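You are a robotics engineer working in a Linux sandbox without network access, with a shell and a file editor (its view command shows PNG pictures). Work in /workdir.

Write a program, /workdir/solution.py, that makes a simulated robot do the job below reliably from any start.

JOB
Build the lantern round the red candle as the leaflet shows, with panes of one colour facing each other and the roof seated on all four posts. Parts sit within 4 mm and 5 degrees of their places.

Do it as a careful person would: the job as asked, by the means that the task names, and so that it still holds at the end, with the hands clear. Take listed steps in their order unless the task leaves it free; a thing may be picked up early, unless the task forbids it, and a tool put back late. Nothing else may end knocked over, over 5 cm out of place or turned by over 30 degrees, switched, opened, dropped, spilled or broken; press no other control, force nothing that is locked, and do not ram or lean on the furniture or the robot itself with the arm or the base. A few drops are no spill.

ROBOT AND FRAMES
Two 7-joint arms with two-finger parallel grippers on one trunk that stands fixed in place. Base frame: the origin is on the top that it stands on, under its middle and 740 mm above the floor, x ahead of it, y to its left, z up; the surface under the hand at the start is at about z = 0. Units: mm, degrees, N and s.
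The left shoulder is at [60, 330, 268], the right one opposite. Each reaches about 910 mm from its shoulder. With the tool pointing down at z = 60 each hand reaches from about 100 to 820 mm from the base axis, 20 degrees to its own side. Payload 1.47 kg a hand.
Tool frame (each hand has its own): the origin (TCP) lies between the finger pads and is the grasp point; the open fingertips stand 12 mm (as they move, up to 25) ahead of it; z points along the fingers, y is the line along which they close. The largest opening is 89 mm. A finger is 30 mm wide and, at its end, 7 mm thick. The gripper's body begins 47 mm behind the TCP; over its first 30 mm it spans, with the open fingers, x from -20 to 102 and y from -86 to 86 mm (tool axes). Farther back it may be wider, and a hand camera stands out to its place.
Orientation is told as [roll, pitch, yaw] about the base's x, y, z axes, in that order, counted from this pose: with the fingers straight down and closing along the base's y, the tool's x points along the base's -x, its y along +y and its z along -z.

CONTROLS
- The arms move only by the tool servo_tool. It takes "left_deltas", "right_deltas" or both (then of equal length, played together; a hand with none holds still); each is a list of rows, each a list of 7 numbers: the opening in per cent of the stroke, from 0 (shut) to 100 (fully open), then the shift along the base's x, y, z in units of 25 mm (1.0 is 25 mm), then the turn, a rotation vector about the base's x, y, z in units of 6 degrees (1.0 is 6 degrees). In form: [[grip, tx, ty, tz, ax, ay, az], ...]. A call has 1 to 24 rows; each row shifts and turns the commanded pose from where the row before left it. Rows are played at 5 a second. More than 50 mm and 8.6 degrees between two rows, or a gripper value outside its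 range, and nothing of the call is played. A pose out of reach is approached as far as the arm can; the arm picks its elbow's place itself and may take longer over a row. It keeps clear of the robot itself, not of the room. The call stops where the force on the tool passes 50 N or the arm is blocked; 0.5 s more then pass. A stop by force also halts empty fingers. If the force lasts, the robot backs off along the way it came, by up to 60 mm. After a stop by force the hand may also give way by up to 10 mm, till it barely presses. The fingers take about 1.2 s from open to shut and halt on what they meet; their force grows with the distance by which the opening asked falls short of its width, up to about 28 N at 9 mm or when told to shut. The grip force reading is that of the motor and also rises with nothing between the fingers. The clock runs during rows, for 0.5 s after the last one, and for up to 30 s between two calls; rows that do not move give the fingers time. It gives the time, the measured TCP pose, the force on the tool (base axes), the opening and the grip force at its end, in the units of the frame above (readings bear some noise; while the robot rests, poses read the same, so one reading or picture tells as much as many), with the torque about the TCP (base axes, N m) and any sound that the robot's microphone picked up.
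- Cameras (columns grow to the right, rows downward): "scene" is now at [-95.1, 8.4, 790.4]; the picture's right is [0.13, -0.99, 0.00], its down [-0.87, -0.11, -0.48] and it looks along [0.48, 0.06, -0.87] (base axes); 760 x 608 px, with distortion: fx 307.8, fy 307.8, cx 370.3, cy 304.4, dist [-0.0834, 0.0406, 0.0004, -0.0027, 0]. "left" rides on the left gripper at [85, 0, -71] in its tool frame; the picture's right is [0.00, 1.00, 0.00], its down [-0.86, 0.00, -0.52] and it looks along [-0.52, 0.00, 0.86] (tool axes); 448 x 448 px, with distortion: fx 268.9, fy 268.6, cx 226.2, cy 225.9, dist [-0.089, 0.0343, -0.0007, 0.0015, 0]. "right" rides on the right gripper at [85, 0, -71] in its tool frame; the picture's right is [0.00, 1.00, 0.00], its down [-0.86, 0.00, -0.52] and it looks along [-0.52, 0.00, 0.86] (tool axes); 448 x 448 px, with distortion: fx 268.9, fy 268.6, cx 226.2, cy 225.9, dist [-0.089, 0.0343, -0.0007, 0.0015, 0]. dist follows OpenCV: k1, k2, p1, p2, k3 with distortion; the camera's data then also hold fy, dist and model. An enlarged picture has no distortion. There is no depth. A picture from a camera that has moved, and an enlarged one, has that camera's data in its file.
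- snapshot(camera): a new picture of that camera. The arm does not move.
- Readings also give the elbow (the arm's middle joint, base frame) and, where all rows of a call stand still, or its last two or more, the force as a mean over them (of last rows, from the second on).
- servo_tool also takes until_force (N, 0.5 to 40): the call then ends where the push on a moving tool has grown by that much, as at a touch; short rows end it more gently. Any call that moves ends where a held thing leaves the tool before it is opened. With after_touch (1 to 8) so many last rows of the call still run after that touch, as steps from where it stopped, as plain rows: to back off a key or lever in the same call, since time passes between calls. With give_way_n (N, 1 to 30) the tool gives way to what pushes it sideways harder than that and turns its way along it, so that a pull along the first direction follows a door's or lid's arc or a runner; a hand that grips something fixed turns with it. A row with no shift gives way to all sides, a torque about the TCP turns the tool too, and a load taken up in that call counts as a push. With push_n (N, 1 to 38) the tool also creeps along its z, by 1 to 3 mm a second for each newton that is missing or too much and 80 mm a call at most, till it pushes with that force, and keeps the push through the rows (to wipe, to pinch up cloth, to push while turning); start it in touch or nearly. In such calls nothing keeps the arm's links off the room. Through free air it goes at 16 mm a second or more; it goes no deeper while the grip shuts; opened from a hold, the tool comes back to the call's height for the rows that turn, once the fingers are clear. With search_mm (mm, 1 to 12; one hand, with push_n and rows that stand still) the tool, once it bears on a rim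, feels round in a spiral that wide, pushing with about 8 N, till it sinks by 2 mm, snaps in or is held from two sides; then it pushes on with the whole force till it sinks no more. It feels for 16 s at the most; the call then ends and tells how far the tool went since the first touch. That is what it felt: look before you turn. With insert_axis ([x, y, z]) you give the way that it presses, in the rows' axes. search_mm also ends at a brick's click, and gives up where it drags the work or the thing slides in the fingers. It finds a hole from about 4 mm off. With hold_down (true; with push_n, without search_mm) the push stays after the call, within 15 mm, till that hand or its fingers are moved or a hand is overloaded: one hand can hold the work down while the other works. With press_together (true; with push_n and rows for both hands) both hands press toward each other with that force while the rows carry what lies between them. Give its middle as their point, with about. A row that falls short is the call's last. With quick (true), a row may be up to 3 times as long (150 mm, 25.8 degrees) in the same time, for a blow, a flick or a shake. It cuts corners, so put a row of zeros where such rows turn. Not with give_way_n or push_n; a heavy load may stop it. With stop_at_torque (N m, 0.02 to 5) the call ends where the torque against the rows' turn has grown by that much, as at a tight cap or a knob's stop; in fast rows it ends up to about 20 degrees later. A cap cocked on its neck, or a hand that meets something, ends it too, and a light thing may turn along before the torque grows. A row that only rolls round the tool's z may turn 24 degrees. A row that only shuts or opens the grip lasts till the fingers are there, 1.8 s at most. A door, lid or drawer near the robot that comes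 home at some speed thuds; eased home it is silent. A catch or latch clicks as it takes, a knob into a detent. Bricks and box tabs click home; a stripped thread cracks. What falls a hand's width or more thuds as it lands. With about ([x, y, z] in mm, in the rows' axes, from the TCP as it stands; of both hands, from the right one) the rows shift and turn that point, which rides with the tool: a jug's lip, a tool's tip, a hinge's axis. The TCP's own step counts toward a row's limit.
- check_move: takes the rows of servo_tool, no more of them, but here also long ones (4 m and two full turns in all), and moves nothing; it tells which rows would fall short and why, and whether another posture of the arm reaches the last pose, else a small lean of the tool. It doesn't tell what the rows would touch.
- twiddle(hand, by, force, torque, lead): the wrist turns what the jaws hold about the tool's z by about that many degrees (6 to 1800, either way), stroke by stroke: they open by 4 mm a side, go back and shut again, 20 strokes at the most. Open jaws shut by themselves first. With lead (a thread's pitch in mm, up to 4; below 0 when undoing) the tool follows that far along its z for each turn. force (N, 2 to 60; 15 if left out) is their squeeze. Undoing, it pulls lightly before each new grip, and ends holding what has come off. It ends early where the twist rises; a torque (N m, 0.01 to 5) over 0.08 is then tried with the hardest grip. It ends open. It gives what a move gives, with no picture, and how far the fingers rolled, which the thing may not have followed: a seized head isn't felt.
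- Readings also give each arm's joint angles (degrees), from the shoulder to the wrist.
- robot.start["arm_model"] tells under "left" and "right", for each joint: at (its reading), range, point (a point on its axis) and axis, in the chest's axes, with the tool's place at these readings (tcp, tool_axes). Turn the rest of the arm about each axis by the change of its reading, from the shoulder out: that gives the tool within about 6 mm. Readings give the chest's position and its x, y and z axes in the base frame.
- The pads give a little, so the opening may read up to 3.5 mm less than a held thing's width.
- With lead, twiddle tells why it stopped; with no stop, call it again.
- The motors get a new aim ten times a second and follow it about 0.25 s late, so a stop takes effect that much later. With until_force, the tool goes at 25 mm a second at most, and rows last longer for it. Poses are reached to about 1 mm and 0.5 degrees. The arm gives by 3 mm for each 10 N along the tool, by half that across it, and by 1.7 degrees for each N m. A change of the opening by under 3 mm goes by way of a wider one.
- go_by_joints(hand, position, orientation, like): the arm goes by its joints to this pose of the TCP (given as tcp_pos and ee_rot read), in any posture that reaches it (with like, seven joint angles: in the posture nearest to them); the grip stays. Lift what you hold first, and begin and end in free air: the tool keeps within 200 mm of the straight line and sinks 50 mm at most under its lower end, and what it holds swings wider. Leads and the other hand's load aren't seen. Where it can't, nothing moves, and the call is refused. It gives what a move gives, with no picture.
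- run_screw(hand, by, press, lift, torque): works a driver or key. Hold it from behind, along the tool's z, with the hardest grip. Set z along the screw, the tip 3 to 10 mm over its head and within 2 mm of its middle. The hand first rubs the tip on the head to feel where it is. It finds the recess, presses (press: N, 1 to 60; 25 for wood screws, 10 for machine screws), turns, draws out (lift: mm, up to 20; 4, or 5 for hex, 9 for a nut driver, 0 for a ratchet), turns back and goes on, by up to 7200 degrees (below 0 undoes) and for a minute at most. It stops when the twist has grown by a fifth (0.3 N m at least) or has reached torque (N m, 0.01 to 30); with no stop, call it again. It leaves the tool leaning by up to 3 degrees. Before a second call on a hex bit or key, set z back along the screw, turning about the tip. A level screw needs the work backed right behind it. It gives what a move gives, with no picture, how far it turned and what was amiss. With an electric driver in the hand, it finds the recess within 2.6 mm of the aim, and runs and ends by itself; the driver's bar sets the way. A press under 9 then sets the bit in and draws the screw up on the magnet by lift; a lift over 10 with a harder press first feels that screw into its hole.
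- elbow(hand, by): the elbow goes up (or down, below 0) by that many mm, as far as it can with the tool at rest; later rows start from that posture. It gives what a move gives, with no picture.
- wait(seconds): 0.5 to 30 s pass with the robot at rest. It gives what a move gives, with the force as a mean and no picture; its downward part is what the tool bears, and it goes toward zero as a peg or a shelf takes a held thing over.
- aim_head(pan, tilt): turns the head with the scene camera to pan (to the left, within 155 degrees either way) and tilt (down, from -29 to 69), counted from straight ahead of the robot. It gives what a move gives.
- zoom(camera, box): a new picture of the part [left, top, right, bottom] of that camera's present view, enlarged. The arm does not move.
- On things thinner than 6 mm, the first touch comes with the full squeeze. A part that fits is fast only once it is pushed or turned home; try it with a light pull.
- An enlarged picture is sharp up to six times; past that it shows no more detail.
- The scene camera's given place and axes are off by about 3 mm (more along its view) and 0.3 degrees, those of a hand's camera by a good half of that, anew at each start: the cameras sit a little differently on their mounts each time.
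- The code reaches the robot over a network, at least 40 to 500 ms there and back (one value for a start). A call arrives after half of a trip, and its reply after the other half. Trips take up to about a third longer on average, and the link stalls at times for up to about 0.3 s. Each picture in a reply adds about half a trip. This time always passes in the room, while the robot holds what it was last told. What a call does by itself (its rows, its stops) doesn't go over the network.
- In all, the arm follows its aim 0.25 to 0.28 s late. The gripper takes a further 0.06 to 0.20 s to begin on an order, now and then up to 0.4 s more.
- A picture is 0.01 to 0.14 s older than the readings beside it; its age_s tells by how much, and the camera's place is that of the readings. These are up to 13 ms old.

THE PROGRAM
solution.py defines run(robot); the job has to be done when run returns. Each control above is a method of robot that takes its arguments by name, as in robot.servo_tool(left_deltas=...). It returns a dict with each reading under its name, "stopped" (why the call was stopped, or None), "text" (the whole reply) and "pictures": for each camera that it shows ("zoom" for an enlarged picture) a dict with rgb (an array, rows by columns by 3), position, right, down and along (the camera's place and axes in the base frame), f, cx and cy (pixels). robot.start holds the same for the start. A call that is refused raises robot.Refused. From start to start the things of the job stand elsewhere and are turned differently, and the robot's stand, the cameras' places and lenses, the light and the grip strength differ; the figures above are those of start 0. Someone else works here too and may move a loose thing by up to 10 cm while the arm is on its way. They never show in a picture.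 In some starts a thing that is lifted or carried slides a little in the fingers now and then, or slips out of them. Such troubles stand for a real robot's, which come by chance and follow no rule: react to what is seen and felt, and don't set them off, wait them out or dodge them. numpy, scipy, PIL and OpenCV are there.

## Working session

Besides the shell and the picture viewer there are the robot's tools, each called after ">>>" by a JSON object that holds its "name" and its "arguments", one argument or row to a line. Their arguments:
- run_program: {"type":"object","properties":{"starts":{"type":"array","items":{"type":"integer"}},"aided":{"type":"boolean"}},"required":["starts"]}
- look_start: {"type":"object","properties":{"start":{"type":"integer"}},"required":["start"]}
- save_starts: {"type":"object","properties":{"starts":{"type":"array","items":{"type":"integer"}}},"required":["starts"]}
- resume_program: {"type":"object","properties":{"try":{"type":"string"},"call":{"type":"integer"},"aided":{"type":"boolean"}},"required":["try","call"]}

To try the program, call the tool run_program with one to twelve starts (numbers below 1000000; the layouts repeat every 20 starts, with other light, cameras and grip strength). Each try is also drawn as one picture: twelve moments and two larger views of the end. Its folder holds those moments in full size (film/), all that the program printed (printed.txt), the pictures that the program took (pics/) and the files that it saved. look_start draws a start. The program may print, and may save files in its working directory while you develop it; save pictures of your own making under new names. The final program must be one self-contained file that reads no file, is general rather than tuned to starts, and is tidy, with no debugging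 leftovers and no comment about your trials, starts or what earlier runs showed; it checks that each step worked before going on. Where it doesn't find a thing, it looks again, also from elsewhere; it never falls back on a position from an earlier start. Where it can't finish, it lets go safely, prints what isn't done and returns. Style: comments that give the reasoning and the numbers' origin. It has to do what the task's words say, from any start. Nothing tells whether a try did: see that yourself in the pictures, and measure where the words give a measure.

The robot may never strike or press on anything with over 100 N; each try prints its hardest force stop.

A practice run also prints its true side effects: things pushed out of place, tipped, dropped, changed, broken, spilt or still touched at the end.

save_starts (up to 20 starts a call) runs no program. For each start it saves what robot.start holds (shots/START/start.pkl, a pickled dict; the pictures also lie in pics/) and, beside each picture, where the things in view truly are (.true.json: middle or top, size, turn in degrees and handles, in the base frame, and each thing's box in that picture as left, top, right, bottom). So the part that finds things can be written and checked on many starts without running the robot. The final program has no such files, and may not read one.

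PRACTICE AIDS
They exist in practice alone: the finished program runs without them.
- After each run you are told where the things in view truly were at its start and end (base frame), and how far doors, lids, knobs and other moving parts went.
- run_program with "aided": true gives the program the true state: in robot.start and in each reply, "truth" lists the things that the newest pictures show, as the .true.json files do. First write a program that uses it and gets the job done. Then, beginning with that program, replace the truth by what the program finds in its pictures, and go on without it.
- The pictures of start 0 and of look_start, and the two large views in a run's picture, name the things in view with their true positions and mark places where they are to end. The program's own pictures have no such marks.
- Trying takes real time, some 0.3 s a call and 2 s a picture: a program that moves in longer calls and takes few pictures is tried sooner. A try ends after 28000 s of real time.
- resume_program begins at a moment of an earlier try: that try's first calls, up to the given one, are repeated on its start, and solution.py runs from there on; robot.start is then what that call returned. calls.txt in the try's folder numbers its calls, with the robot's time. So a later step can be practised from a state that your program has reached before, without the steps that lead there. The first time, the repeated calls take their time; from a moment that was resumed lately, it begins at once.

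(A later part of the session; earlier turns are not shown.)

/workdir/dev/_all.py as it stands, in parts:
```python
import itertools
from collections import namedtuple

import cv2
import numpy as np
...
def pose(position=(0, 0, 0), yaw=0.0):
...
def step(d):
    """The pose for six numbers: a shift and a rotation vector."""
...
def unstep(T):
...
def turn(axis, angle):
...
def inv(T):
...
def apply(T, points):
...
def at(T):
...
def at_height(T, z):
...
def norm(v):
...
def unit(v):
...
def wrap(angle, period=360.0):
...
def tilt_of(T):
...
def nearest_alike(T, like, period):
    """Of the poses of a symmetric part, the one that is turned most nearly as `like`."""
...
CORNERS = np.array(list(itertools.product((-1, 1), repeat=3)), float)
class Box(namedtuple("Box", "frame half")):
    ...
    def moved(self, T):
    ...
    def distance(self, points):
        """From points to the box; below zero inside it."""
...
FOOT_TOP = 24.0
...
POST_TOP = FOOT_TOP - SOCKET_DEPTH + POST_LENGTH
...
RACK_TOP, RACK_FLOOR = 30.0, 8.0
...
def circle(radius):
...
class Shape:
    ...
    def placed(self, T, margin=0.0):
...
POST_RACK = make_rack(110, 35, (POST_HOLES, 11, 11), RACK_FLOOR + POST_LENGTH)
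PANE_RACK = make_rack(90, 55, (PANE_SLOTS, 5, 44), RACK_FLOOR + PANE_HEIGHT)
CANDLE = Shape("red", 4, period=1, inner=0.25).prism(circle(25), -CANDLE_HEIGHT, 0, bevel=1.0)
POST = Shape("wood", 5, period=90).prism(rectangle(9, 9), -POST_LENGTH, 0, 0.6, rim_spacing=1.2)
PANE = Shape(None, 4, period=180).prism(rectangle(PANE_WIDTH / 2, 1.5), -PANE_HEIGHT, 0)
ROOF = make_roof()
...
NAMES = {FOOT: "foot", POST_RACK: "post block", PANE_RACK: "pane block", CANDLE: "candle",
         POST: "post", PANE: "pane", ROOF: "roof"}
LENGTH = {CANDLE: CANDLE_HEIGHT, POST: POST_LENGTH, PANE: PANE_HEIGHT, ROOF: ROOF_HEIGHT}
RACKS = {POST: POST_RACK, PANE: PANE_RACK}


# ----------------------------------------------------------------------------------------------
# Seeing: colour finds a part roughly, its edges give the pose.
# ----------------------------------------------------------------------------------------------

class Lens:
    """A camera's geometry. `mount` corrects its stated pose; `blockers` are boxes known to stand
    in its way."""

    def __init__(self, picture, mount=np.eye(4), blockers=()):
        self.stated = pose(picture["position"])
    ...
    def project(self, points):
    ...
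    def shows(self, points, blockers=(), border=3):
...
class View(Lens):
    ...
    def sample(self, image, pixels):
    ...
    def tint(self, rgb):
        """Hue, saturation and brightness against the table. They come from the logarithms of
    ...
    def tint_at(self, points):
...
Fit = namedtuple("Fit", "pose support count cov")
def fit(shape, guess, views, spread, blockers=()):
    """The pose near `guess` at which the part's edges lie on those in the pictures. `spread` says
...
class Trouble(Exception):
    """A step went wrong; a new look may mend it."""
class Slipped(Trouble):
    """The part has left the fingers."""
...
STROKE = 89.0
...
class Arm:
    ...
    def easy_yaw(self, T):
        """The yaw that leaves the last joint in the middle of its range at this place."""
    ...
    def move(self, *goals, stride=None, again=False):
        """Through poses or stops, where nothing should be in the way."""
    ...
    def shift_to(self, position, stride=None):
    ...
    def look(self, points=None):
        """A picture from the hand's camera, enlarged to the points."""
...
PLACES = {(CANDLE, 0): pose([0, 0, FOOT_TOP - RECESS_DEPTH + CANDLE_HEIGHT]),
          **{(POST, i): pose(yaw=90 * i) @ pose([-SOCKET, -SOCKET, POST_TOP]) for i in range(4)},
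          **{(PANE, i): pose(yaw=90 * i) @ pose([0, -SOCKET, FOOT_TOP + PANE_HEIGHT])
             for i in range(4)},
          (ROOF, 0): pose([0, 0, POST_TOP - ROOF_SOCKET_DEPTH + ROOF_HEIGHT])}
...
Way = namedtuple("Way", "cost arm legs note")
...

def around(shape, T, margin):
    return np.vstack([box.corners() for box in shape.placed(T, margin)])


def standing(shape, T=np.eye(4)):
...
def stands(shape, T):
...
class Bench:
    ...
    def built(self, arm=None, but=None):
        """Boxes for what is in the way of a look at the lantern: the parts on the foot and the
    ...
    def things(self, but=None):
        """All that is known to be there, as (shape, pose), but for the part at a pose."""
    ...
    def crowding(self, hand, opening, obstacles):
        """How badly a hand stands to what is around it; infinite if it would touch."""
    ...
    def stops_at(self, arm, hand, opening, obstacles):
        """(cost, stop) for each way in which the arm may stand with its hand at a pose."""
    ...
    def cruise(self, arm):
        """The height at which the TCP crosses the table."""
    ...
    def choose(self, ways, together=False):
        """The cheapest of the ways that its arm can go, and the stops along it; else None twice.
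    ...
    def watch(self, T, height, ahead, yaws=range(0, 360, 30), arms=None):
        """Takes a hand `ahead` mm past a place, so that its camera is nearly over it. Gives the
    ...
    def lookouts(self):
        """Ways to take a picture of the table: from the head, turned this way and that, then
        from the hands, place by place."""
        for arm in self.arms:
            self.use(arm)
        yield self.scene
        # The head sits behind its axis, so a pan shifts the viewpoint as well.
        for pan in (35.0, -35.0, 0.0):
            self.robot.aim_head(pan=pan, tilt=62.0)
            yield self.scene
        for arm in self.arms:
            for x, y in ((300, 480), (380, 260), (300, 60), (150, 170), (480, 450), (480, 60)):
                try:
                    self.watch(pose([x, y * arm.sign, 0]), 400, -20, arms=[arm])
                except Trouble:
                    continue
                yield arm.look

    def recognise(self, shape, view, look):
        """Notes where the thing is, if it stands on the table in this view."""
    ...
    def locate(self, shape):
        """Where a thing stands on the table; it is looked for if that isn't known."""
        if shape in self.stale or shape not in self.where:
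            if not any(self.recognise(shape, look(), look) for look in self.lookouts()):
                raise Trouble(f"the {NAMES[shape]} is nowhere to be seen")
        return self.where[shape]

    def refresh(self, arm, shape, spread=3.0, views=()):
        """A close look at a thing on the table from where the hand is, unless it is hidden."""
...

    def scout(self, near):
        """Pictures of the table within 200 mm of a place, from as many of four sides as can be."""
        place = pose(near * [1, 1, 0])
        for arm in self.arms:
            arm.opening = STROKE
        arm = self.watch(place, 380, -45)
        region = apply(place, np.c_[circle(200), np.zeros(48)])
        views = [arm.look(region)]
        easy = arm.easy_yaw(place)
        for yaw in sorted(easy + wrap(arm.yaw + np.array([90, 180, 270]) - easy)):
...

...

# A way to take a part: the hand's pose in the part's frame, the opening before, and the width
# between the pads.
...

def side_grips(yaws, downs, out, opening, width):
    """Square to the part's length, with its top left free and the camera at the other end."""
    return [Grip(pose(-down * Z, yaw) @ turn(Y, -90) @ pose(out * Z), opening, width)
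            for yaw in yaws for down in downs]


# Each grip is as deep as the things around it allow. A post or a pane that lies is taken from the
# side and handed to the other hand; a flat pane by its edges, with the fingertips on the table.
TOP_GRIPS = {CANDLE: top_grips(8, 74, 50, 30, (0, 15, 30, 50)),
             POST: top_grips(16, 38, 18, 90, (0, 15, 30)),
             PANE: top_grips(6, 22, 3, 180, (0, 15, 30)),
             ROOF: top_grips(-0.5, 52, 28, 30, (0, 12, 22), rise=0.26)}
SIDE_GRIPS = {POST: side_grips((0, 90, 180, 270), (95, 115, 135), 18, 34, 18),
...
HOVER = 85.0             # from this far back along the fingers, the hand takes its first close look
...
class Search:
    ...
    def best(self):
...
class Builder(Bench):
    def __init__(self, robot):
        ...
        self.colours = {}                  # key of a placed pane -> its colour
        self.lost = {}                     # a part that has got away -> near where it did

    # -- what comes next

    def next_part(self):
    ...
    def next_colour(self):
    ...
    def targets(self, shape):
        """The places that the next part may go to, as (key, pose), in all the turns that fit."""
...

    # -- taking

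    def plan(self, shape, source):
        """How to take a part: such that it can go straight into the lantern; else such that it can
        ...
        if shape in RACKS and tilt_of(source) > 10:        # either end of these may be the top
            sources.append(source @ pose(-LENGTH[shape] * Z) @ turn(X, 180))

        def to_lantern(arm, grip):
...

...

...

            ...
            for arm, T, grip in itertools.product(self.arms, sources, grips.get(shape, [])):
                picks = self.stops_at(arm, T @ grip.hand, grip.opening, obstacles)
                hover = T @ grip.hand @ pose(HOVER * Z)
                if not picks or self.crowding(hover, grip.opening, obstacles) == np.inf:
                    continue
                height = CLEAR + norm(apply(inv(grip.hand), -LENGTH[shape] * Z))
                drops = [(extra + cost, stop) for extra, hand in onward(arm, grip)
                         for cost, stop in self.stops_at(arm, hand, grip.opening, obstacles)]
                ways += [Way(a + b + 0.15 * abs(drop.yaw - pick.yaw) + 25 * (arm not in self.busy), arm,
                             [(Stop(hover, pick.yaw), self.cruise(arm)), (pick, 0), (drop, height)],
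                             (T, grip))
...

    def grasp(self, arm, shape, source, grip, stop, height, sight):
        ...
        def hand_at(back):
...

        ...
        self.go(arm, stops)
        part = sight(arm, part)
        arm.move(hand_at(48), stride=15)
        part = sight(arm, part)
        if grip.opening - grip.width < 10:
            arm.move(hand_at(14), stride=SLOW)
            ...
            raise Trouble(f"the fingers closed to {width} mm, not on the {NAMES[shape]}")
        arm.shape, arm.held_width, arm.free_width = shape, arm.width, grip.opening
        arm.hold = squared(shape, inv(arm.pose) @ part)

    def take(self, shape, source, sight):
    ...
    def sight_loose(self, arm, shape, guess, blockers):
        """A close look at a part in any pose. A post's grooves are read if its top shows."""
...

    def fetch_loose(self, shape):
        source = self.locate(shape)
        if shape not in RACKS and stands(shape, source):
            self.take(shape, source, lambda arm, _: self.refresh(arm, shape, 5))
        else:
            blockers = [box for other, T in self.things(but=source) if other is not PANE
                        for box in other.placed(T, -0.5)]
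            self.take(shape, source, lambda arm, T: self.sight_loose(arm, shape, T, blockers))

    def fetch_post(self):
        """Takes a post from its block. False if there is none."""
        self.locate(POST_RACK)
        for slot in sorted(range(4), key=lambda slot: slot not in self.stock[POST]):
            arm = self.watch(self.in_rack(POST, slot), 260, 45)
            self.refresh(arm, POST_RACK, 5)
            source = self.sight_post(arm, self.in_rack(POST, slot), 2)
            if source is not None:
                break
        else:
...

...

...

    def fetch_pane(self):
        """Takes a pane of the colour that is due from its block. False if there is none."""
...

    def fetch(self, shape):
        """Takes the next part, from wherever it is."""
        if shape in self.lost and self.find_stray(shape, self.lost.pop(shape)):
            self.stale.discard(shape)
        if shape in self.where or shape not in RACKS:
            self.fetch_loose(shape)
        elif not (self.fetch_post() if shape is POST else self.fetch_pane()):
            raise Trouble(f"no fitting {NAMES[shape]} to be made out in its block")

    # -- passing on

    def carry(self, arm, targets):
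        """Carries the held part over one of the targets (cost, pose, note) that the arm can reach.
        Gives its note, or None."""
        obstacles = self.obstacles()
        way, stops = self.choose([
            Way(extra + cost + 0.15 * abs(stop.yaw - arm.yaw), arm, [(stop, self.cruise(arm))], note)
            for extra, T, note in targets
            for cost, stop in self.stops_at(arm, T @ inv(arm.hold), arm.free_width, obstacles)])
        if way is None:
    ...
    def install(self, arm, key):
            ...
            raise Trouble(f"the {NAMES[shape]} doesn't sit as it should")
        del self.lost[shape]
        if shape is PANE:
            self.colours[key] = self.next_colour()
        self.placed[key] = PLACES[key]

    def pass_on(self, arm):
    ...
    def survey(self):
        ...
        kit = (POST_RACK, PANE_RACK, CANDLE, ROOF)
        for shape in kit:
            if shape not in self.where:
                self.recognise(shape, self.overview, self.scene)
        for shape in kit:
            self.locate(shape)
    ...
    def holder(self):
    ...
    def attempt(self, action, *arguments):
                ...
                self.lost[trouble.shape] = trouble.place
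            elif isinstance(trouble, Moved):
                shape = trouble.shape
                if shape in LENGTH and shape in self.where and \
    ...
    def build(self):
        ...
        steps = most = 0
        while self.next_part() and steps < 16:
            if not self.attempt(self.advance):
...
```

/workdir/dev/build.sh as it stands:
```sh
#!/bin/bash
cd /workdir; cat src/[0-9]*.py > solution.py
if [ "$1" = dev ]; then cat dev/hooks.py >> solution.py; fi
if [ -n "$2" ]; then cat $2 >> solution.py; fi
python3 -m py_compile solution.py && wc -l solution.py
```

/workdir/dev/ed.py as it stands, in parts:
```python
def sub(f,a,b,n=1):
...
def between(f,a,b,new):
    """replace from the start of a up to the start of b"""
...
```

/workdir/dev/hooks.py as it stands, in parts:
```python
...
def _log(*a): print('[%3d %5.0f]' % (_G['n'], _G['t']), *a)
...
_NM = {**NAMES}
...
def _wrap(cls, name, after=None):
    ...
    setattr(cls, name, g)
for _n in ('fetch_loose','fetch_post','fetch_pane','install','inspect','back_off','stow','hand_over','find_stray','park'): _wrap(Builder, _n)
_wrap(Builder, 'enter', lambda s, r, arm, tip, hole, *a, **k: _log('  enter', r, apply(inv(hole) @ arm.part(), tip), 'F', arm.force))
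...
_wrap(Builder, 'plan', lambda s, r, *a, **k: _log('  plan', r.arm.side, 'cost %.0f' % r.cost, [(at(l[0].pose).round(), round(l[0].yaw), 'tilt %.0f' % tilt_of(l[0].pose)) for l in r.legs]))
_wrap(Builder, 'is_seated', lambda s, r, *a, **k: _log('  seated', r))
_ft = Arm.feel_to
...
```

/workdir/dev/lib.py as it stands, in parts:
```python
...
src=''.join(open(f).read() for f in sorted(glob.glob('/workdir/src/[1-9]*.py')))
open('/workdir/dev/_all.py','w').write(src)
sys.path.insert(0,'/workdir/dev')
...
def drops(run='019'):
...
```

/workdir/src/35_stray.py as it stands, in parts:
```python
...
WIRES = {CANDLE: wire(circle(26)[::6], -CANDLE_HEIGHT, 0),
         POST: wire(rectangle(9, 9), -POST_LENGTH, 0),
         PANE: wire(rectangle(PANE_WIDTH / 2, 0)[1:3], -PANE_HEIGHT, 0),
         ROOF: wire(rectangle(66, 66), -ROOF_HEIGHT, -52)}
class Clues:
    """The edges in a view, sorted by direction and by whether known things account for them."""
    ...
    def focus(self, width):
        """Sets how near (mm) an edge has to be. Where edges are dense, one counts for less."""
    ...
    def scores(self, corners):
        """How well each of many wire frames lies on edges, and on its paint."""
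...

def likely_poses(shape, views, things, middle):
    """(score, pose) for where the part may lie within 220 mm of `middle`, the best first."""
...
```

View /tmp/m.png

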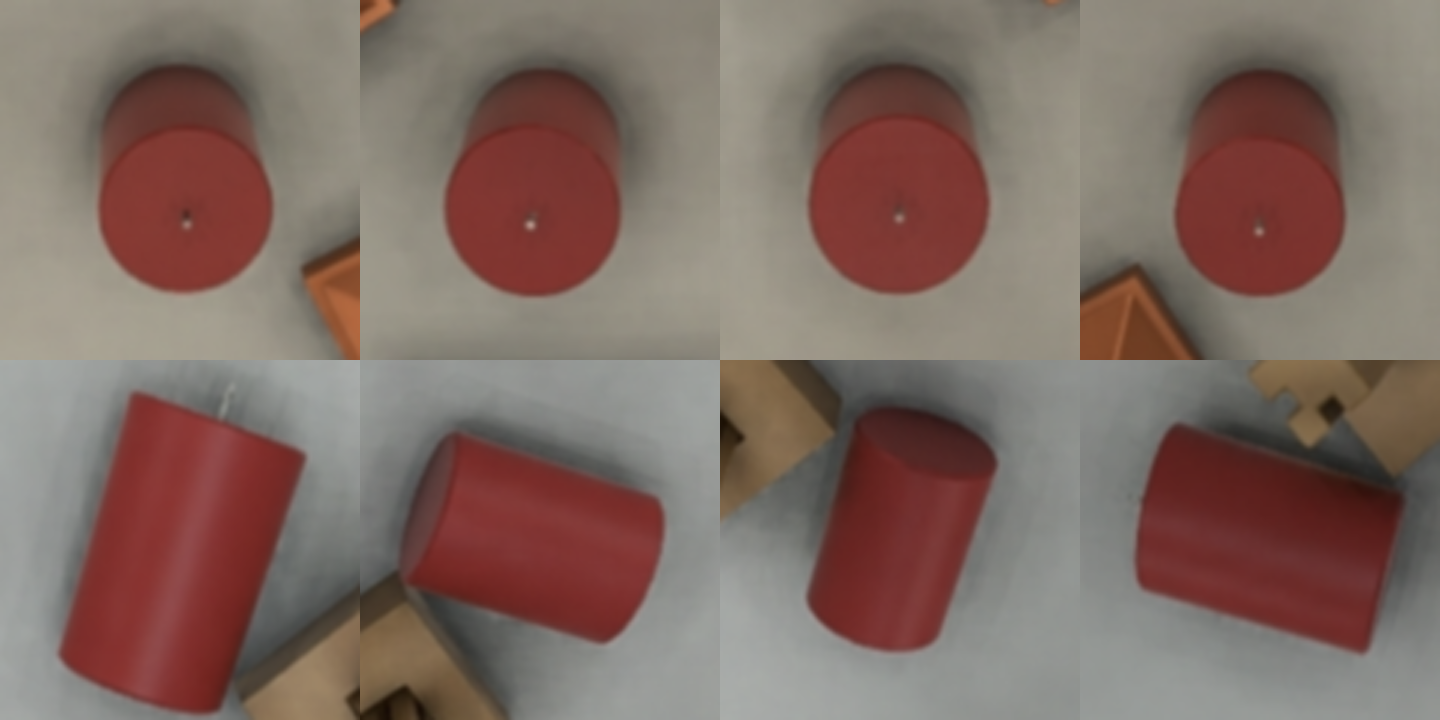

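```bash
cd /workdir
cat > /tmp/e3.py <<'E'
import sys; sys.path.insert(0,'/workdir/dev')
from ed import *
F='src/35_stray.py'
between(F,'def likely_poses(',None,'''def ground(things, middle):
    """A function that tells the height of the table and the blocks, holes and all, under points."""
    grid = np.mgrid[-350:351:2, -350:351:2, 0:1].reshape(3, -1).T + middle * [1, 1, 0]
    heights = np.zeros(len(grid))
    for shape, T in things:
        if shape in RACKS.values():
            heights[shape.placed(T)[0].distance(grid + 15 * Z) < -3] = RACK_TOP
            for box in shape.load:
                heights[box.moved(T).distance(grid + 60 * Z) < 1] = RACK_FLOOR
    heights = heights.reshape(351, 351)
    return lambda points: heights[tuple(np.moveaxis(
        np.int32((points[..., :2] - middle[:2]) / 2 + 175.5).clip(0, 350), -1, 0))]


def likely_poses(shape, views, things, middle, radius):
    """(score, pose) for where the part may lie within a radius of `middle`, the best first."""
    random = np.random.default_rng(0)
    clues, floor = [Clues(view, shape, things) for view in views], ground(things, middle)
    centre = WIRES[shape][0].mean(0)
    frame = WIRES[shape][0] - centre
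    body = np.vstack([frame * [1, 1, share] for share in (1, 0.6, 0.2)])

    def sunk(turns, places):
        points = body @ turns.as_matrix().transpose(0, 2, 1) + places[:, None]
        return (floor(points) - points[..., 2]).max(1)

    def score(turns, places):
        corners = frame @ turns.as_matrix().transpose(0, 2, 1) + places[:, None]
        return np.mean([c.scores(corners) for c in clues], 0) \\
            - 0.01 * np.maximum(sunk(turns, places) - 1, 0)

    def mixed(*values):
        return np.choose(random.integers(len(values), size=20000), values)

    def batch():
        # It stands, lies or leans, mostly on a whole edge, and on the ground as a rule.
        yaw, lean, roll, lift = random.uniform(0, 1, (4, 20000)) * [[360], [90], [360], [POST_TOP]]
        turns = Rotation.from_euler("ZXZ", np.c_[yaw, mixed(0, 90, lean, lean),
                                                 mixed(0, 0, 90, roll)], degrees=True)
        places = middle + random.uniform(-radius, radius, (20000, 3))
        places[:, 2] += sunk(turns, places) + mixed(0, 0, 0, FOOT_TOP, lift)
        return np.c_[turns.as_quat(), places, score(turns, places)]

    # The best go on by random steps, as long as these better them. A row is turn, place, score.
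    rows = None
    for width, keep, rounds in ((9, 1500, 40), (5, 500, 80), (3, 150, 150), (1.8, 60, 200)):
        for c in clues:
            c.focus(width)
        if rows is None:
            rows = np.vstack([batch() for _ in range(80 // len(frame))])
        rows = rows[np.argsort(-rows[:, 7])[:keep]]
        rows[:, 7] = -np.inf
        for k in range(rounds):
            change = random.normal(size=(keep, 6)) * (random.random((keep, 6)) < 0.5)
            change *= width * random.choice([0.3, 0.6, 1.2], (keep, 1)) * (k > 0)
            turns = Rotation.from_rotvec(change[:, 3:], degrees=True) * Rotation.from_quat(rows[:, :4])
            places = rows[:, 4:7] + change[:, :3]
            tried = np.c_[turns.as_quat(), places, score(turns, places)]
            rows = np.where(tried[:, 7:] > rows[:, 7:], tried, rows)
    rows = rows[np.argsort(-rows[:, 7])]
    return [(row[7], step(np.r_[row[4:7], Rotation.from_quat(row[:4]).as_rotvec(degrees=True)])
             @ pose(-centre))
            for k, row in enumerate(rows) if norm(rows[:k, 4:7] - row[4:7]).min(initial=9) > 4]


def pane_colour(T, views, blockers):
    """An amber pane tints all that is behind it; a frosted one leaves some of it grey."""
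    face = apply(T, np.mgrid[-32:33:16, 0:1, -105:-14:15].reshape(3, -1).T)
    tints = [view.tint_at(point[None])[1] for view in views for point in face[view.shows(face, blockers)]
             if abs(unit(at(view.frame) - point) @ T[:3, 1]) > 0.15]
    return "amber" if tints and np.percentile(tints, 35) > 0.16 else "frosted"


def pick_out(shape, views, things, middle, radius, fitting):
    """The best fit of a part that is none of the known things and whose pose is `fitting`."""
    blockers = [box for other, T in things if other is not PANE for box in other.placed(T, -0.5)]
    spread = (2, 2, 2, 2, 2, {POST: 8, CANDLE: 0}.get(shape, 2))
    fits = [(score, fit(shape, T, views, spread, blockers))
            for score, T in likely_poses(shape, views, things, middle, radius)[:8]]
    fits = [(score + found.support, found) for score, found in fits
            if found.count > 40 * len(views) and fitting(found.pose)
            and all(norm(middle_of(shape, found.pose) - middle_of(shape, T)) > 10
                    for other, T in things if other is shape)]
    return max(fits, key=lambda r: r[0], default=(0, Fit(None, 0.0, 0, None)))[1]

''')
sub('P','''RACKS = {POST: POST_RACK, PANE: PANE_RACK}
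''','''RACKS = {POST: POST_RACK, PANE: PANE_RACK}


def middle_of(shape, T):
    return apply(T, -LENGTH[shape] / 2 * Z)


def flipped(shape, T):
    """The pose with the part's other end as its top."""
    return T @ pose(-LENGTH[shape] * Z) @ turn(X, 180)

''')
E
python3 /tmp/e3.py
cat > dev/t_find.py <<'E'
from lib import *
import time
names=sys.argv[1].split(','); only=[int(a) for a in sys.argv[2:]]
TN={'post':'grooved post','pane':'pane','candle':'pillar candle','roof':'roof'}
for d in drops():
    if d['name'] not in names or (only and d['start'] not in only): continue
    v=d['views'](); shape=d['shape']; t=time.time()
    mid=lambda T: apply(T,[0,0,-LENGTH[shape]/2+4.5*(shape is CANDLE)])
    known=[mid(T) for s,T in d['things'] if s is shape]
    tr=[x for x in d['truth'] if TN[d['name']] in x['name'] and 'centre' in x and 'block' not in x['name'] and all(norm(np.array(x['centre'])-k)>8 for k in known)]
    err=lambda T:min([norm(mid(T)-x['centre']) for x in tr]+[999])
    f=pick_out(shape,v,d['things'],d['near'],220,lambda T:True); t=time.time()-t
    g=pick_out(shape,v,d['things'],middle_of(shape,f.pose),45,lambda T:True)
    print(d['start'],d['name'],'%.1fs'%t,[(x['centre'],x['tilt']) for x in tr][-1],*['| fit %.2f n%d tilt %.0f err %.1f'%(f.support,f.count,tilt_of(f.pose),err(f.pose)) for f in (f,g)],pane_colour(g.pose,v,[]) if shape is PANE else '',flush=True)
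    if shape is PANE: print('     others',[pane_colour(T,v,[]) for s,T in d['things'] if s is PANE])
E
cd dev && (python3 t_find.py post > /tmp/f1.txt & sleep 2; python3 t_find.py pane > /tmp/f2.txt; wait); cat /tmp/f1.txt /tmp/f2.txt
```

```text
0 post 27.3s ([278.0, 240.0, 83.0], 0) | fit 0.86 n448 tilt 0 err 0.3 | fit 0.86 n448 tilt 0 err 0.3 
2 post 17.6s ([380.0, 164.0, 29.0], 106) | fit 0.80 n690 tilt 74 err 0.3 | fit 0.80 n690 tilt 106 err 0.3 
3 post 12.8s ([415.0, 288.0, 105.0], 0) | fit 0.79 n720 tilt 0 err 1.4 | fit 0.79 n720 tilt 0 err 1.4 
5 post 20.4s ([490.0, 194.0, 31.0], 108) | fit 0.84 n690 tilt 108 err 1.7 | fit 0.84 n690 tilt 108 err 1.7 
6 post 13.4s ([410.0, 167.0, 105.0], 0) | fit 0.84 n540 tilt 0 err 0.9 | fit 0.84 n540 tilt 0 err 0.9 
8 post 15.7s ([430.0, 158.0, 75.0], 0) | fit 0.97 n540 tilt 0 err 0.9 | fit 0.97 n540 tilt 0 err 0.9 
9 post 14.2s ([364.0, 197.0, 29.0], 106) | fit 0.84 n690 tilt 106 err 1.4 | fit 0.84 n690 tilt 106 err 1.4 
10 post 15.4s ([412.0, 249.0, 27.0], 102) | fit 0.86 n690 tilt 78 err 0.2 | fit 0.86 n690 tilt 78 err 0.2 
11 post 12.0s ([433.0, 182.0, 31.0], 108) | fit 0.76 n690 tilt 72 err 1.5 | fit 0.76 n690 tilt 72 err 1.5 
12 post 8.6s ([332.0, 30.0, 9.0], 90) | fit 0.93 n660 tilt 90 err 0.8 | fit 0.93 n660 tilt 90 err 0.8 
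0 pane 25.6s ([428.0, -189.0, 83.0], 26) | fit 0.78 n527 tilt 26 err 1.9 | fit 0.78 n527 tilt 26 err 1.9 amber
     others ['amber', 'frosted', 'amber']
3 pane 12.7s ([441.0, -185.0, 87.0], 18) | fit 0.41 n580 tilt 91 err 57.3 | fit 0.73 n481 tilt 18 err 2.2 amber
     others ['frosted', 'frosted', 'amber']
5 pane 13.4s ([433.0, -284.0, 88.0], 14) | fit 0.71 n624 tilt 14 err 1.0 | fit 0.70 n624 tilt 14 err 2.0 amber
     others ['frosted', 'frosted', 'amber']
6 pane 13.4s ([379.0, -353.0, 77.0], 11) | fit 0.79 n450 tilt 11 err 0.9 | fit 0.79 n450 tilt 11 err 0.9 amber
     others ['frosted', 'frosted', 'amber']
8 pane 11.6s ([439.0, -348.0, 68.0], 1) | fit 0.82 n476 tilt 1 err 1.1 | fit 0.82 n476 tilt 1 err 1.1 amber
     others ['frosted', 'frosted', 'amber']
9 pane 9.7s ([377.0, -334.0, 20.0], 108) | fit 0.86 n624 tilt 108 err 1.8 | fit 0.78 n624 tilt 107 err 2.7 amber
     others ['frosted', 'frosted', 'amber']
10 pane 12.5s ([412.0, -29.0, 87.0], 18) | fit 0.59 n501 tilt 18 err 13.4 | fit 0.86 n562 tilt 18 err 0.5 amber
     others ['frosted', 'frosted', 'amber']
11 pane 11.4s ([453.0, -280.0, 85.0], 24) | fit 0.91 n624 tilt 25 err 1.1 | fit 0.91 n624 tilt 25 err 1.1 amber
     others ['amber', 'frosted', 'amber']
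12 pane 12.5s ([398.0, -317.0, 84.0], 27) | fit 0.81 n562 tilt 26 err 1.5 | fit 0.81 n562 tilt 26 err 1.5 amber
     others ['frosted', 'frosted', 'amber']
```

```bash
cd /workdir && cat > /tmp/e4.py <<'E'
import sys; sys.path.insert(0,'/workdir/dev')
from ed import *
F='src/35_stray.py'
sub(F,"places = middle + random.uniform(-radius, radius, (20000, 3))","places = middle + random.normal(0, radius / 2.2, (20000, 3))")
sub(F,"((9, 1500, 40), (5, 500, 80), (3, 150, 150), (1.8, 60, 200))","((7, 3000, 30), (4.5, 800, 70), (3, 200, 150), (1.8, 60, 200))")
sub(F,'''    random = np.random.default_rng(0)
    clues, floor''','''    random = np.random.default_rng(abs(int(views[0].rgb.sum())))
    clues, floor''')
E
python3 /tmp/e4.py
cat > dev/t_find2.py <<'E'
from lib import *
import time
names=sys.argv[1].split(',')
TN={'post':'grooved post','pane':'pane','candle':'pillar candle','roof':'roof'}
for d in drops():
    if d['name'] not in names: continue
    v=d['views'](); shape=d['shape']; t=time.time()
    mid=lambda T: apply(T,[0,0,-LENGTH[shape]/2+4.5*(shape is CANDLE)])
    known=[mid(T) for s,T in d['things'] if s is shape]
    tr=[x for x in d['truth'] if TN[d['name']] in x['name'] and 'centre' in x and 'block' not in x['name'] and all(norm(np.array(x['centre'])-k)>8 for k in known)]
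    err=lambda T:min([norm(mid(T)-x['centre']) for x in tr]+[999]) if T is not None else -1
    out=[]
    for k in range(3):
        f=pick_out(shape,v[k:]+v[:k],d['things'],d['near']+[40*k,0,0],220,lambda T:True); out.append('| %.2f err %.1f'%(f.support,err(f.pose)))
    print(d['start'],d['name'],'%.1fs'%((time.time()-t)/3),*out,flush=True)
E
cd dev && (python3 t_find2.py post > /tmp/f1.txt & sleep 2; python3 t_find2.py pane > /tmp/f2.txt; wait); cat /tmp/f1.txt /tmp/f2.txt
```

```text
0 post 19.1s | 0.58 err 10.0 | 0.86 err 0.3 | 0.86 err 0.3
2 post 18.6s | 0.79 err 0.3 | 0.80 err 0.3 | 0.79 err 0.3
3 post 13.7s | 0.80 err 1.4 | 0.79 err 1.4 | 0.79 err 1.4
5 post 16.9s | 0.84 err 1.7 | 0.84 err 1.7 | 0.84 err 1.7
6 post 12.3s | 0.84 err 0.9 | 0.84 err 0.9 | 0.84 err 0.9
8 post 16.5s | 0.97 err 0.9 | 0.97 err 0.9 | 0.97 err 0.9
9 post 14.8s | 0.84 err 1.4 | 0.84 err 1.4 | 0.84 err 1.4
10 post 11.6s | 0.86 err 0.3 | 0.86 err 0.2 | 0.86 err 0.3
11 post 11.0s | 0.75 err 1.5 | 0.76 err 1.5 | 0.76 err 1.5
12 post 14.2s | 0.93 err 0.8 | 0.93 err 0.8 | 0.93 err 0.8
0 pane 16.8s | 0.78 err 1.9 | 0.78 err 1.9 | 0.78 err 1.9
3 pane 16.3s | 0.75 err 2.1 | 0.73 err 2.2 | 0.73 err 2.2
5 pane 16.6s | 0.71 err 1.0 | 0.70 err 2.0 | 0.71 err 1.0
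6 pane 15.9s | 0.79 err 0.9 | 0.79 err 0.9 | 0.79 err 0.9
8 pane 11.1s | 0.82 err 1.1 | 0.82 err 1.1 | 0.82 err 1.1
9 pane 12.5s | 0.86 err 1.8 | 0.86 err 1.8 | 0.86 err 1.8
10 pane 16.6s | 0.85 err 0.5 | 0.86 err 0.5 | 0.85 err 0.5
11 pane 9.5s | 0.91 err 1.1 | 0.91 err 1.1 | 0.91 err 1.1
12 pane 9.1s | 0.81 err 1.5 | 0.81 err 1.5 | 0.81 err 1.5
```

```bash
cd /workdir && cat > /tmp/e5.py <<'E'
import sys; sys.path.insert(0,'/workdir/dev')
from ed import *
between('N','    def scout(self, near):',None,'''    def scout(self, shape, region, radius, colour):
        """Pictures a region from as many of four sides as can be. Gives the best fit of a stray
        part within the radius of its middle."""
        def fitting(T):
            x, _, z = shape.corners(T).T
            # Behind the kit is the leaflet, with drawings of the parts.
            return (z.min() > -4 and (x - 0.7 * z).min() < self.far + 40
                    and colour in (None, colour and pane_colour(T, views, self.built())))

        place = pose(region.mean(0) * [1, 1, 0])
        for arm in self.arms:
            arm.opening = STROKE
        arm = self.watch(place, 380, -45)
        views = [arm.look(region)]
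        easy = arm.easy_yaw(place)
        for yaw in sorted(easy + wrap(arm.yaw + np.array([90, 180, 270]) - easy)):
            with suppress(Trouble):
                views.append(self.watch(place, 380, -45, [yaw], [arm]).look(region))
        return pick_out(shape, views, self.things(), at(place), radius, fitting)

    def wick_sign(self, candle):
        """How plainly the pale wick shows against the top of a candle that lies: over 0.4 if it is
        there, under 0.15 if not."""
        with suppress(Trouble):
            view = self.watch(candle @ pose(120 * Z), 190, 60).look(apply(candle, CORNERS * 30))
            face = apply(candle, np.mgrid[-12:12.1:0.5, -12:12.1:0.5, 0:1].reshape(3, -1).T)
            if view.shows(face).all():
                _, strength, _ = view.tint(view.sample(view.rgb, view.project(face)[None])[0])
                return 1 - np.percentile(strength, 0.5) / np.median(strength)
        return 0.25

    def find_stray(self, shape, near, colour=None):
        """Looks for a part that may lie in any pose: round `near`, and then all over the table.
        Gives the pose, or None."""
        grid = [np.array([x, y, 0]) for x in (130, 390) for y in (-420, -140, 140, 420)]
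        for place in [near, *sorted(grid, key=lambda p: norm(p - near))]:
            with suppress(Trouble):
                found = self.scout(shape, np.c_[circle(200) + place[:2], [0] * 48], 220, colour)
                # Clutter gets a support of up to 0.5; so may a part with its length misplaced.
                if found.support > 0.4:
                    found = self.scout(shape, around(shape, found.pose, 30), 60, colour)
                if found.support > 0.62:
                    break
        else:
            return None
        ends = [found.pose, flipped(shape, found.pose)]
        if shape is CANDLE and 55 < tilt_of(found.pose) < 125:
            return max(ends, key=self.wick_sign)
        T = found.pose if shape is ROOF else min(ends, key=tilt_of)
        return standing(shape, T) if stands(shape, T) else T

''')
sub('G','import itertools\nfrom collections import namedtuple\n','import itertools\nfrom collections import namedtuple\nfrom contextlib import suppress\n')
sub('N','''                try:
                    self.watch(pose([x, y * arm.sign, 0]), 400, -20, arms=[arm])
                except Trouble:
                    continue
                yield arm.look
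''','''                with suppress(Trouble):
                    yield self.watch(pose([x, y * arm.sign, 0]), 400, -20, arms=[arm]).look
''')
between('B','# A way to take a part','def side_grips','''# A way to take a part: the hand's pose in the part's frame, the opening before, the width between
# the pads, and how much less it is liked than the best.
Grip = namedtuple("Grip", "hand opening width cost")


def top_grips(depth, opening, width, turns, leans, rise=0.0, aside=0.0, cost=0):
    """With the TCP `depth` below the top. A leaning hand turns about the middle of its pads."""
    return [Grip(pose([aside, 0, rise * abs(lean) - depth - 14], yaw) @ turn(Y, lean) @ pose(14 * Z),
                 opening, width, cost)
            for yaw in range(0, 360, turns) for lean in {*leans, *(-n for n in leans)}]


''')
sub('B',"pose(out * Z), opening, width)","pose(out * Z), opening, width, 0)")
sub('B','''             PANE: top_grips(6, 22, 3, 180, (0, 15, 30)),
''','''             PANE: top_grips(6, 22, 3, 180, (0, 15, 30)) + [
                 grip for depth, cost in ((-9, 250), (-17, 450)) for aside in (0, -26, 26)
                 for grip in top_grips(depth, 17, 3, 180, (0, 15), 0.15, aside, cost + 2 * abs(aside))],
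''')
sub('B','''# Each grip is as deep as the things around it allow. A post or a pane that lies is taken from the
# side and handed to the other hand; a flat pane by its edges, with the fingertips on the table.
''','''# Each grip is as deep as the things around it allow; a pane that leans on another leaves no more
# than a strip for the fingertips. A post or a pane that lies is taken from the side and handed to
# the other hand; a flat pane by its edges, with the fingertips on the table.
''')
sub('B','''        self.lost = {}                     # a part that has got away -> near where it did
''','''        self.lost = {}                     # a part that has got away -> near where it did
        self.fumbled = []                  # poses of the hand at which a grip failed
        self.vain_searches = 0
''')
sub('B','''            sources.append(source @ pose(-LENGTH[shape] * Z) @ turn(X, 180))
''','''            sources.append(flipped(shape, source))
''')
sub('B','''                picks = self.stops_at(arm, T @ grip.hand, grip.opening, obstacles)
                hover = T @ grip.hand @ pose(HOVER * Z)
                if not picks or self.crowding(hover, grip.opening, obstacles) == np.inf:
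                    continue
''','''                hand, hover = T @ grip.hand, T @ grip.hand @ pose(HOVER * Z)
                picks = self.stops_at(arm, hand, grip.opening, obstacles)
                if not picks or np.inf in (self.crowding(hover, grip.opening, obstacles),
                                           self.crowding(hand, grip.width, obstacles)):
                    continue
                cost = grip.cost + 25 * (arm not in self.busy) \\
                    + sum(300 for other in self.fumbled if norm(unstep(inv(other) @ hand)) < 7)
''')
sub('B','''                drops = [(extra + cost, stop) for extra, hand in onward(arm, grip)
                         for cost, stop in self.stops_at(arm, hand, grip.opening, obstacles)]
                ways += [Way(a + b + 0.15 * abs(drop.yaw - pick.yaw) + 25 * (arm not in self.busy), arm,
''','''                drops = [(a + b, stop) for a, goal in onward(arm, grip)
                         for b, stop in self.stops_at(arm, goal, grip.opening, obstacles)]
                ways += [Way(cost + a + b + 0.15 * abs(drop.yaw - pick.yaw), arm,
''')
sub('B','''        part = sight(arm, part)
        if grip.opening - grip.width < 10:
''','''        part = sight(arm, part)
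        self.fumbled.append(hand_at(0))
        if grip.opening - grip.width < 10:
''')
sub('B','''        arm.shape, arm.held_width, arm.free_width = shape, arm.width, grip.opening
''','''        self.fumbled.clear()
        arm.shape, arm.held_width, arm.free_width = shape, arm.width, grip.opening
''')
between('B','    def fetch_loose(self, shape):','    def fetch_post(self):','''    def fetch_loose(self, shape):
        """Takes a part that isn't in a block, unless it has dropped right into its place."""
        def sight(arm, T):
            return self.sight_loose(arm, shape, T, [box for other, U in self.things(but=source)
                                                    if other is not PANE for box in other.placed(U, -0.5)])

        source = self.locate(shape)
        if shape not in RACKS and stands(shape, source):
            return self.take(shape, source, lambda arm, _: self.refresh(arm, shape, 5))
        if shape is POST and tilt_of(source) < 20:
            source = self.where[POST] = sight(self.watch(source, source[2, 3] + 100, 45), source)
        for key, T in self.targets(shape):
            off = unstep(inv(T) @ (source if shape is POST else nearest_alike(source, T, shape.period)))
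            if max(norm(off[:3]), norm(off[3:])) < 3:
                return self.note_placed(key)
        return self.take(shape, source, sight)

''')
between('B','    def fetch(self, shape):','    # -- passing on','''    def fetch(self, shape):
        """Takes the next part, from wherever it is."""
        if shape in self.lost:
            self.where.pop(shape, None)
            self.stale.discard(shape)
            # Once the amber panes are in, any other is frosted.
            amber = shape is PANE and self.next_colour() == "amber"
            found = self.find_stray(shape, self.lost.pop(shape), "amber" if amber else None)
            if found is None:
                self.vain_searches += 1
                raise Trouble(f"the {NAMES[shape]} is nowhere to be seen")
            self.where[shape] = found
        if shape in self.where or shape not in RACKS:
            self.fetch_loose(shape)
        elif not (self.fetch_post() if shape is POST else self.fetch_pane()):
            self.lost[shape] = at(self.where[RACKS[shape]])
            raise Trouble(f"no fitting {NAMES[shape]} is to be made out in its block")

''')
sub('B','''        del self.lost[shape]
        if shape is PANE:
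            self.colours[key] = self.next_colour()
        self.placed[key] = PLACES[key]
''','''        self.note_placed(key)
''')
sub('B','''    # -- taking

''','''    def note_placed(self, key):
        self.lost.pop(key[0], None)
        self.where.pop(key[0], None)
        if key[0] is PANE:
            self.colours[key] = self.next_colour()
        self.placed[key] = PLACES[key]

    # -- taking

''')
sub('B',"while self.next_part() and steps < 16:","while self.next_part() and steps < 16 and self.vain_searches < 3:")
sub('N','''            if not any(self.recognise(shape, look(), look) for look in self.lookouts()):
                raise Trouble(f"the {NAMES[shape]} is nowhere to be seen")
''','''            if not any(self.recognise(shape, look(), look) for look in self.lookouts()):
                raise Missing(shape)
''')
sub('N','''def around(shape, T, margin):''','''class Missing(Trouble):
    def __init__(self, shape):
        super().__init__(f"the {NAMES[shape]} isn't standing anywhere in sight")
        self.shape = shape


def around(shape, T, margin):''')
sub('B','''            elif isinstance(trouble, Moved):
''','''            elif isinstance(trouble, Missing):
                self.vain_searches += 1
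                if trouble.shape in LENGTH:
                    self.lost[trouble.shape] = at(self.where.get(trouble.shape, self.foot))
            elif isinstance(trouble, Moved):
''')
sub('B','''        for shape in kit:
            self.locate(shape)
''','''        for shape in kit:
            if shape not in self.lost:
                self.locate(shape)
''')
sub('H',"'find_stray','park')","'find_stray','park','scout')")
sub('H',"_wrap(Builder, 'is_seated'","""_wrap(Builder, 'wick_sign', lambda s, r, *a, **k: _log('  wick', r))
_wrap(Builder, 'scout', lambda s, r, sh, *a, **k: _log('  scouted %.2f' % r.support, None if r.pose is None else (middle_of(sh, r.pose), tilt_of(r.pose))))
_wrap(Builder, 'is_seated'""")
E
python3 /tmp/e5.py
cat > dev/drop2.py <<'E'

# deliberate drops: each kind of part is let fall once, at a random moment of its lift or its way
_rng = None; _todo = set()
_take0 = Builder.take
def _take(s, shape, source, sight):
    _take0(s, shape, source, sight)
    arm = s.holder()
    if shape in _todo and _rng.random() < _P.get(shape, 1):
        _todo.discard(shape)
        if _rng.random() < _FAR:
            arm.shift_to(at(at_height(arm.pose, s.cruise(arm))))
            d = (at(s.foot) - at(arm.pose)) * [1, 1, 0]
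            arm.shift_to(at(arm.pose) + d * _rng.uniform(0.15, 0.75))
        else: arm.shift_to(at(arm.pose) + Z * _rng.uniform(60, 135) + _rng.normal(size=3) * [2, 2, 0])
        if shape is CANDLE and _rng.random() < 0.8: arm.move(arm.pose @ turn(Y, _rng.uniform(30, 45)))
        near = at(arm.pose); arm.grip(arm.free_width); _log('DROP', _NM[shape], near)
        raise Slipped(shape, near)
Builder.take = _take
_P = {POST: 0.5, PANE: 0.4}; _FAR = 0.5; _KINDS = (POST, PANE, CANDLE, ROOF)
_run1 = _run0
def _run0(robot):
    global _rng
    _rng = np.random.default_rng(int(abs(robot.start['left_contact_force'][0] * 1000 + robot.start['left_tcp_pos'][0] * 77)))
    _todo.clear(); _todo.update(_KINDS)
    _run1(robot)
E
dev/build.sh dev dev/drop2.py
```

```text
2185 solution.py
```

>>> {"name": "run_program", "arguments": {
  "starts": [0,3,5,9]
}}

```text
start 0: the program ran to its end; ended at 157 s after 100 calls; force stops 0; side effects: none; picture: runs/020_start0/film.png
truly, at the start (base frame, mm): lantern foot middle [403.0, 62.0, 12.0], turned 44.0 degrees; pillar candle middle [526.0, 364.0, 40.0], turned -100.0 degrees; grooved post middle [361.0, 383.0, 83.0], turned 60.0 degrees; grooved post middle [333.0, 336.0, 83.0], turned 150.0 degrees; grooved post middle [306.0, 288.0, 83.0], turned -30.0 degrees; grooved post middle [279.0, 240.0, 83.0], turned 150.0 degrees; amber pane middle [438.0, -84.0, 68.0], turned -5.0 degrees; frosted pane middle [434.0, -128.0, 68.0], turned -5.0 degrees; amber pane middle [427.0, -215.0, 68.0], turned -5.0 degrees; frosted pane middle [431.0, -168.0, 68.0], turned -5.0 degrees; lantern roof middle [182.0, -219.0, 33.0], turned 86.0 degrees; post block middle [320.0, 312.0, 15.0], turned -120.0 degrees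; pane block middle [433.0, -148.0, 15.0], turned -95.0 degrees; leaflet middle [621.0, 87.0, 133.0], turned -92.0 degrees; wooden lid middle [638.0, 470.0, 79.0], turned -96.0 degrees; candle middle [638.0, 470.0, 40.0], turned -96.0 degrees
truly, at the end (base frame, mm): lantern foot middle [403.0, 62.0, 12.0], turned 44.0 degrees; pillar candle middle [453.0, 329.0, 25.0], turned -98.0 degrees; grooved post middle [361.0, 383.0, 83.0], turned 60.0 degrees; grooved post middle [333.0, 336.0, 83.0], turned 150.0 degrees; grooved post middle [306.0, 288.0, 83.0], turned -30.0 degrees; grooved post middle [279.0, 240.0, 83.0], turned 150.0 degrees; amber pane middle [438.0, -84.0, 68.0], turned -5.0 degrees; frosted pane middle [434.0, -128.0, 68.0], turned -5.0 degrees; amber pane middle [427.0, -215.0, 68.0], turned -5.0 degrees; frosted pane middle [431.0, -168.0, 68.0], turned -5.0 degrees; lantern roof middle [182.0, -219.0, 33.0], turned 86.0 degrees; post block middle [320.0, 312.0, 15.0], turned -120.0 degrees; wooden lid middle [638.0, 470.0, 79.0], turned -96.0 degrees
Trouble: no arm can take the candle from where it is.
Trouble: no arm can take the candle from where it is.
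Trouble: no arm can take the candle from where it is.
Not in place: candle, post, post, post, post, pane, pane, pane, pane, roof.
[100   157] END

start 3: the program ran to its end; ended at 783 s after 482 calls; force stops 0; side effects: pressed on wallx+ with the arm or base; picture: runs/020_start3/film.png
truly, at the start (base frame, mm): lantern foot middle [413.0, 142.0, 12.0], turned -2.0 degrees; pillar candle middle [266.0, 159.0, 40.0], turned 131.0 degrees; grooved post middle [361.0, 465.0, 83.0], turned 109.0 degrees; grooved post middle [379.0, 413.0, 83.0], turned -161.0 degrees; grooved post middle [397.0, 361.0, 83.0], turned 19.0 degrees; grooved post middle [416.0, 309.0, 83.0], turned -161.0 degrees; amber pane middle [452.0, -109.0, 68.0], turned -1.0 degrees; frosted pane middle [451.0, -153.0, 68.0], turned -1.0 degrees; amber pane middle [449.0, -241.0, 68.0], turned -1.0 degrees; frosted pane middle [450.0, -194.0, 68.0], turned -1.0 degrees; lantern roof middle [194.0, 5.0, 33.0], turned -150.0 degrees; pane block middle [451.0, -173.0, 15.0], turned -91.0 degrees; leaflet middle [632.0, 111.0, 133.0], turned -90.0 degrees; post block middle [388.0, 387.0, 15.0], turned -71.0 degrees; wooden lid middle [638.0, 520.0, 79.0], turned -96.0 degrees
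truly, at the end (base frame, mm): lantern foot middle [413.0, 142.0, 12.0], turned -2.0 degrees; pillar candle middle [412.0, 142.0, 56.0], turned -139.0 degrees; grooved post middle [366.0, 191.0, 83.0], turned -91.0 degrees; grooved post middle [462.0, 189.0, 83.0], turned 178.0 degrees; grooved post middle [459.0, 93.0, 83.0], turned 88.0 degrees; grooved post middle [364.0, 95.0, 83.0], turned 88.0 degrees; amber pane middle [452.0, -109.0, 68.0], turned -1.0 degrees; frosted pane middle [451.0, -153.0, 68.0], turned -1.0 degrees; amber pane middle [411.0, 94.0, 84.0], turned -2.0 degrees; frosted pane middle [450.0, -194.0, 68.0], turned -1.0 degrees; lantern roof middle [192.0, 4.0, 33.0], turned -151.0 degrees; post block middle [388.0, 387.0, 15.0], turned -71.0 degrees; wooden lid middle [638.0, 520.0, 79.0], turned -96.0 degrees; pane block middle [451.0, -173.0, 15.0], turned -91.0 degrees
Trouble: the right arm fell short (stopped in row 13 (right hand): the arm was blocked (forearm on something outside); the commanded pose is now the m
Trouble: the right arm fell short (stopped in row 13 (right hand): the arm was blocked (forearm on something outside); the commanded pose is now the m
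Trouble: the right arm fell short (stopped in row 2 (right hand): the arm was blocked (forearm on something outside); the commanded pose is now the me
Not in place: pane, pane, pane, roof.
[482   783] END

start 5: the program ran to its end; ended at 1377 s after 906 calls; force stops 0; side effects: ln pane3 was dropped, not set down; ln roof was dropped, not set down; ln candle was dropped, not set down; picture: runs/020_start5/film.png
truly, at the start (base frame, mm): lantern foot middle [348.0, 14.0, 12.0], turned 6.0 degrees; pillar candle middle [257.0, 243.0, 40.0], turned -4.0 degrees; grooved post middle [344.0, 288.0, 83.0], turned 127.0 degrees; grooved post middle [377.0, 244.0, 83.0], turned -143.0 degrees; grooved post middle [410.0, 200.0, 83.0], turned 37.0 degrees; grooved post middle [444.0, 157.0, 83.0], turned -143.0 degrees; amber pane middle [454.0, -205.0, 68.0], turned 0.0 degrees; frosted pane middle [454.0, -249.0, 68.0], turned 0.0 degrees; amber pane middle [453.0, -337.0, 68.0], turned 0.0 degrees; frosted pane middle [453.0, -289.0, 68.0], turned 0.0 degrees; lantern roof middle [163.0, -101.0, 33.0], turned 40.0 degrees; post block middle [394.0, 222.0, 15.0], turned -53.0 degrees; pane block middle [454.0, -269.0, 15.0], turned -90.0 degrees; leaflet middle [626.0, -14.0, 133.0], turned -90.0 degrees
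truly, at the end (base frame, mm): lantern foot middle [348.0, 14.0, 12.0], turned 6.0 degrees; pillar candle middle [348.0, 14.0, 56.0], turned -162.0 degrees; grooved post middle [401.0, -29.0, 83.0], turned 96.0 degrees; grooved post middle [295.0, 57.0, 83.0], turned -84.0 degrees; grooved post middle [306.0, -39.0, 83.0], turned 6.0 degrees; grooved post middle [391.0, 67.0, 83.0], turned -173.0 degrees; amber pane middle [343.0, 62.0, 84.0], turned 6.0 degrees; frosted pane middle [300.0, 10.0, 84.0], turned 97.0 degrees; amber pane middle [354.0, -33.0, 84.0], turned 6.0 degrees; frosted pane middle [396.0, 19.0, 84.0], turned 96.0 degrees; lantern roof middle [290.0, -163.0, 31.0], turned -139.0 degrees; pane block middle [454.0, -269.0, 15.0], turned -90.0 degrees; wooden lid middle [638.0, 420.0, 79.0], turned -96.0 degrees; post block middle [394.0, 222.0, 15.0], turned -53.0 degrees
Trouble: the fingers closed to 0.0 mm, not on the roof.
Trouble: the fingers closed to 0.0 mm, not on the roof.
Trouble: the fingers closed to 0.1 mm, not on the roof.
Not in place: roof.
[906  1376] END

start 9: the program ran to its end; ended at 1859 s after 987 calls; force stops 0; side effects: none; picture: runs/020_start9/film.png
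truly, at the start (base frame, mm): lantern foot middle [339.0, 34.0, 12.0], turned -14.0 degrees; pillar candle middle [100.0, 93.0, 40.0], turned 11.0 degrees; grooved post middle [297.0, 371.0, 83.0], turned 88.0 degrees; grooved post middle [295.0, 316.0, 83.0], turned 178.0 degrees; grooved post middle [293.0, 261.0, 83.0], turned -2.0 degrees; grooved post middle [291.0, 206.0, 83.0], turned 178.0 degrees; amber pane middle [374.0, -145.0, 68.0], turned 1.0 degrees; frosted pane middle [374.0, -189.0, 68.0], turned 1.0 degrees; amber pane middle [376.0, -277.0, 68.0], turned 1.0 degrees; frosted pane middle [375.0, -230.0, 68.0], turned 1.0 degrees; lantern roof middle [179.0, -187.0, 33.0], turned 3.0 degrees; pane block middle [375.0, -210.0, 15.0], turned -89.0 degrees; post block middle [294.0, 288.0, 15.0], turned -92.0 degrees; leaflet middle [555.0, -19.0, 133.0], turned -93.0 degrees; wooden lid middle [588.0, 420.0, 79.0], turned -96.0 degrees; candle middle [588.0, 420.0, 40.0], turned -96.0 degrees
truly, at the end (base frame, mm): lantern foot middle [339.0, 34.0, 12.0], turned -14.0 degrees; pillar candle middle [339.0, 34.0, 56.0], turned 8.0 degrees; grooved post middle [304.0, 92.0, 83.0], turned -104.0 degrees; grooved post middle [397.0, 68.0, 83.0], turned 167.0 degrees; grooved post middle [280.0, -2.0, 83.0], turned -14.0 degrees; grooved post middle [373.0, -25.0, 83.0], turned 166.0 degrees; amber pane middle [327.0, -13.0, 84.0], turned -14.0 degrees; frosted pane middle [292.0, 44.0, 84.0], turned 76.0 degrees; lantern roof middle [340.0, 34.0, 181.0], turned -14.0 degrees; wooden lid middle [588.0, 420.0, 79.0], turned -96.0 degrees; post block middle [294.0, 288.0, 15.0], turned -92.0 degrees; wooden lid middle [613.0, 515.0, 79.0], turned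 -82.0 degrees; candle middle [588.0, 420.0, 40.0], turned -96.0 degrees; pane block middle [374.0, -210.0, 15.0], turned -89.0 degrees
[760  1314] SOUND heard: thud
Trouble: the roof has slipped out of the fingers.
Trouble: the roof is nowhere to be seen.
The lantern is built.
[987  1859] END
```

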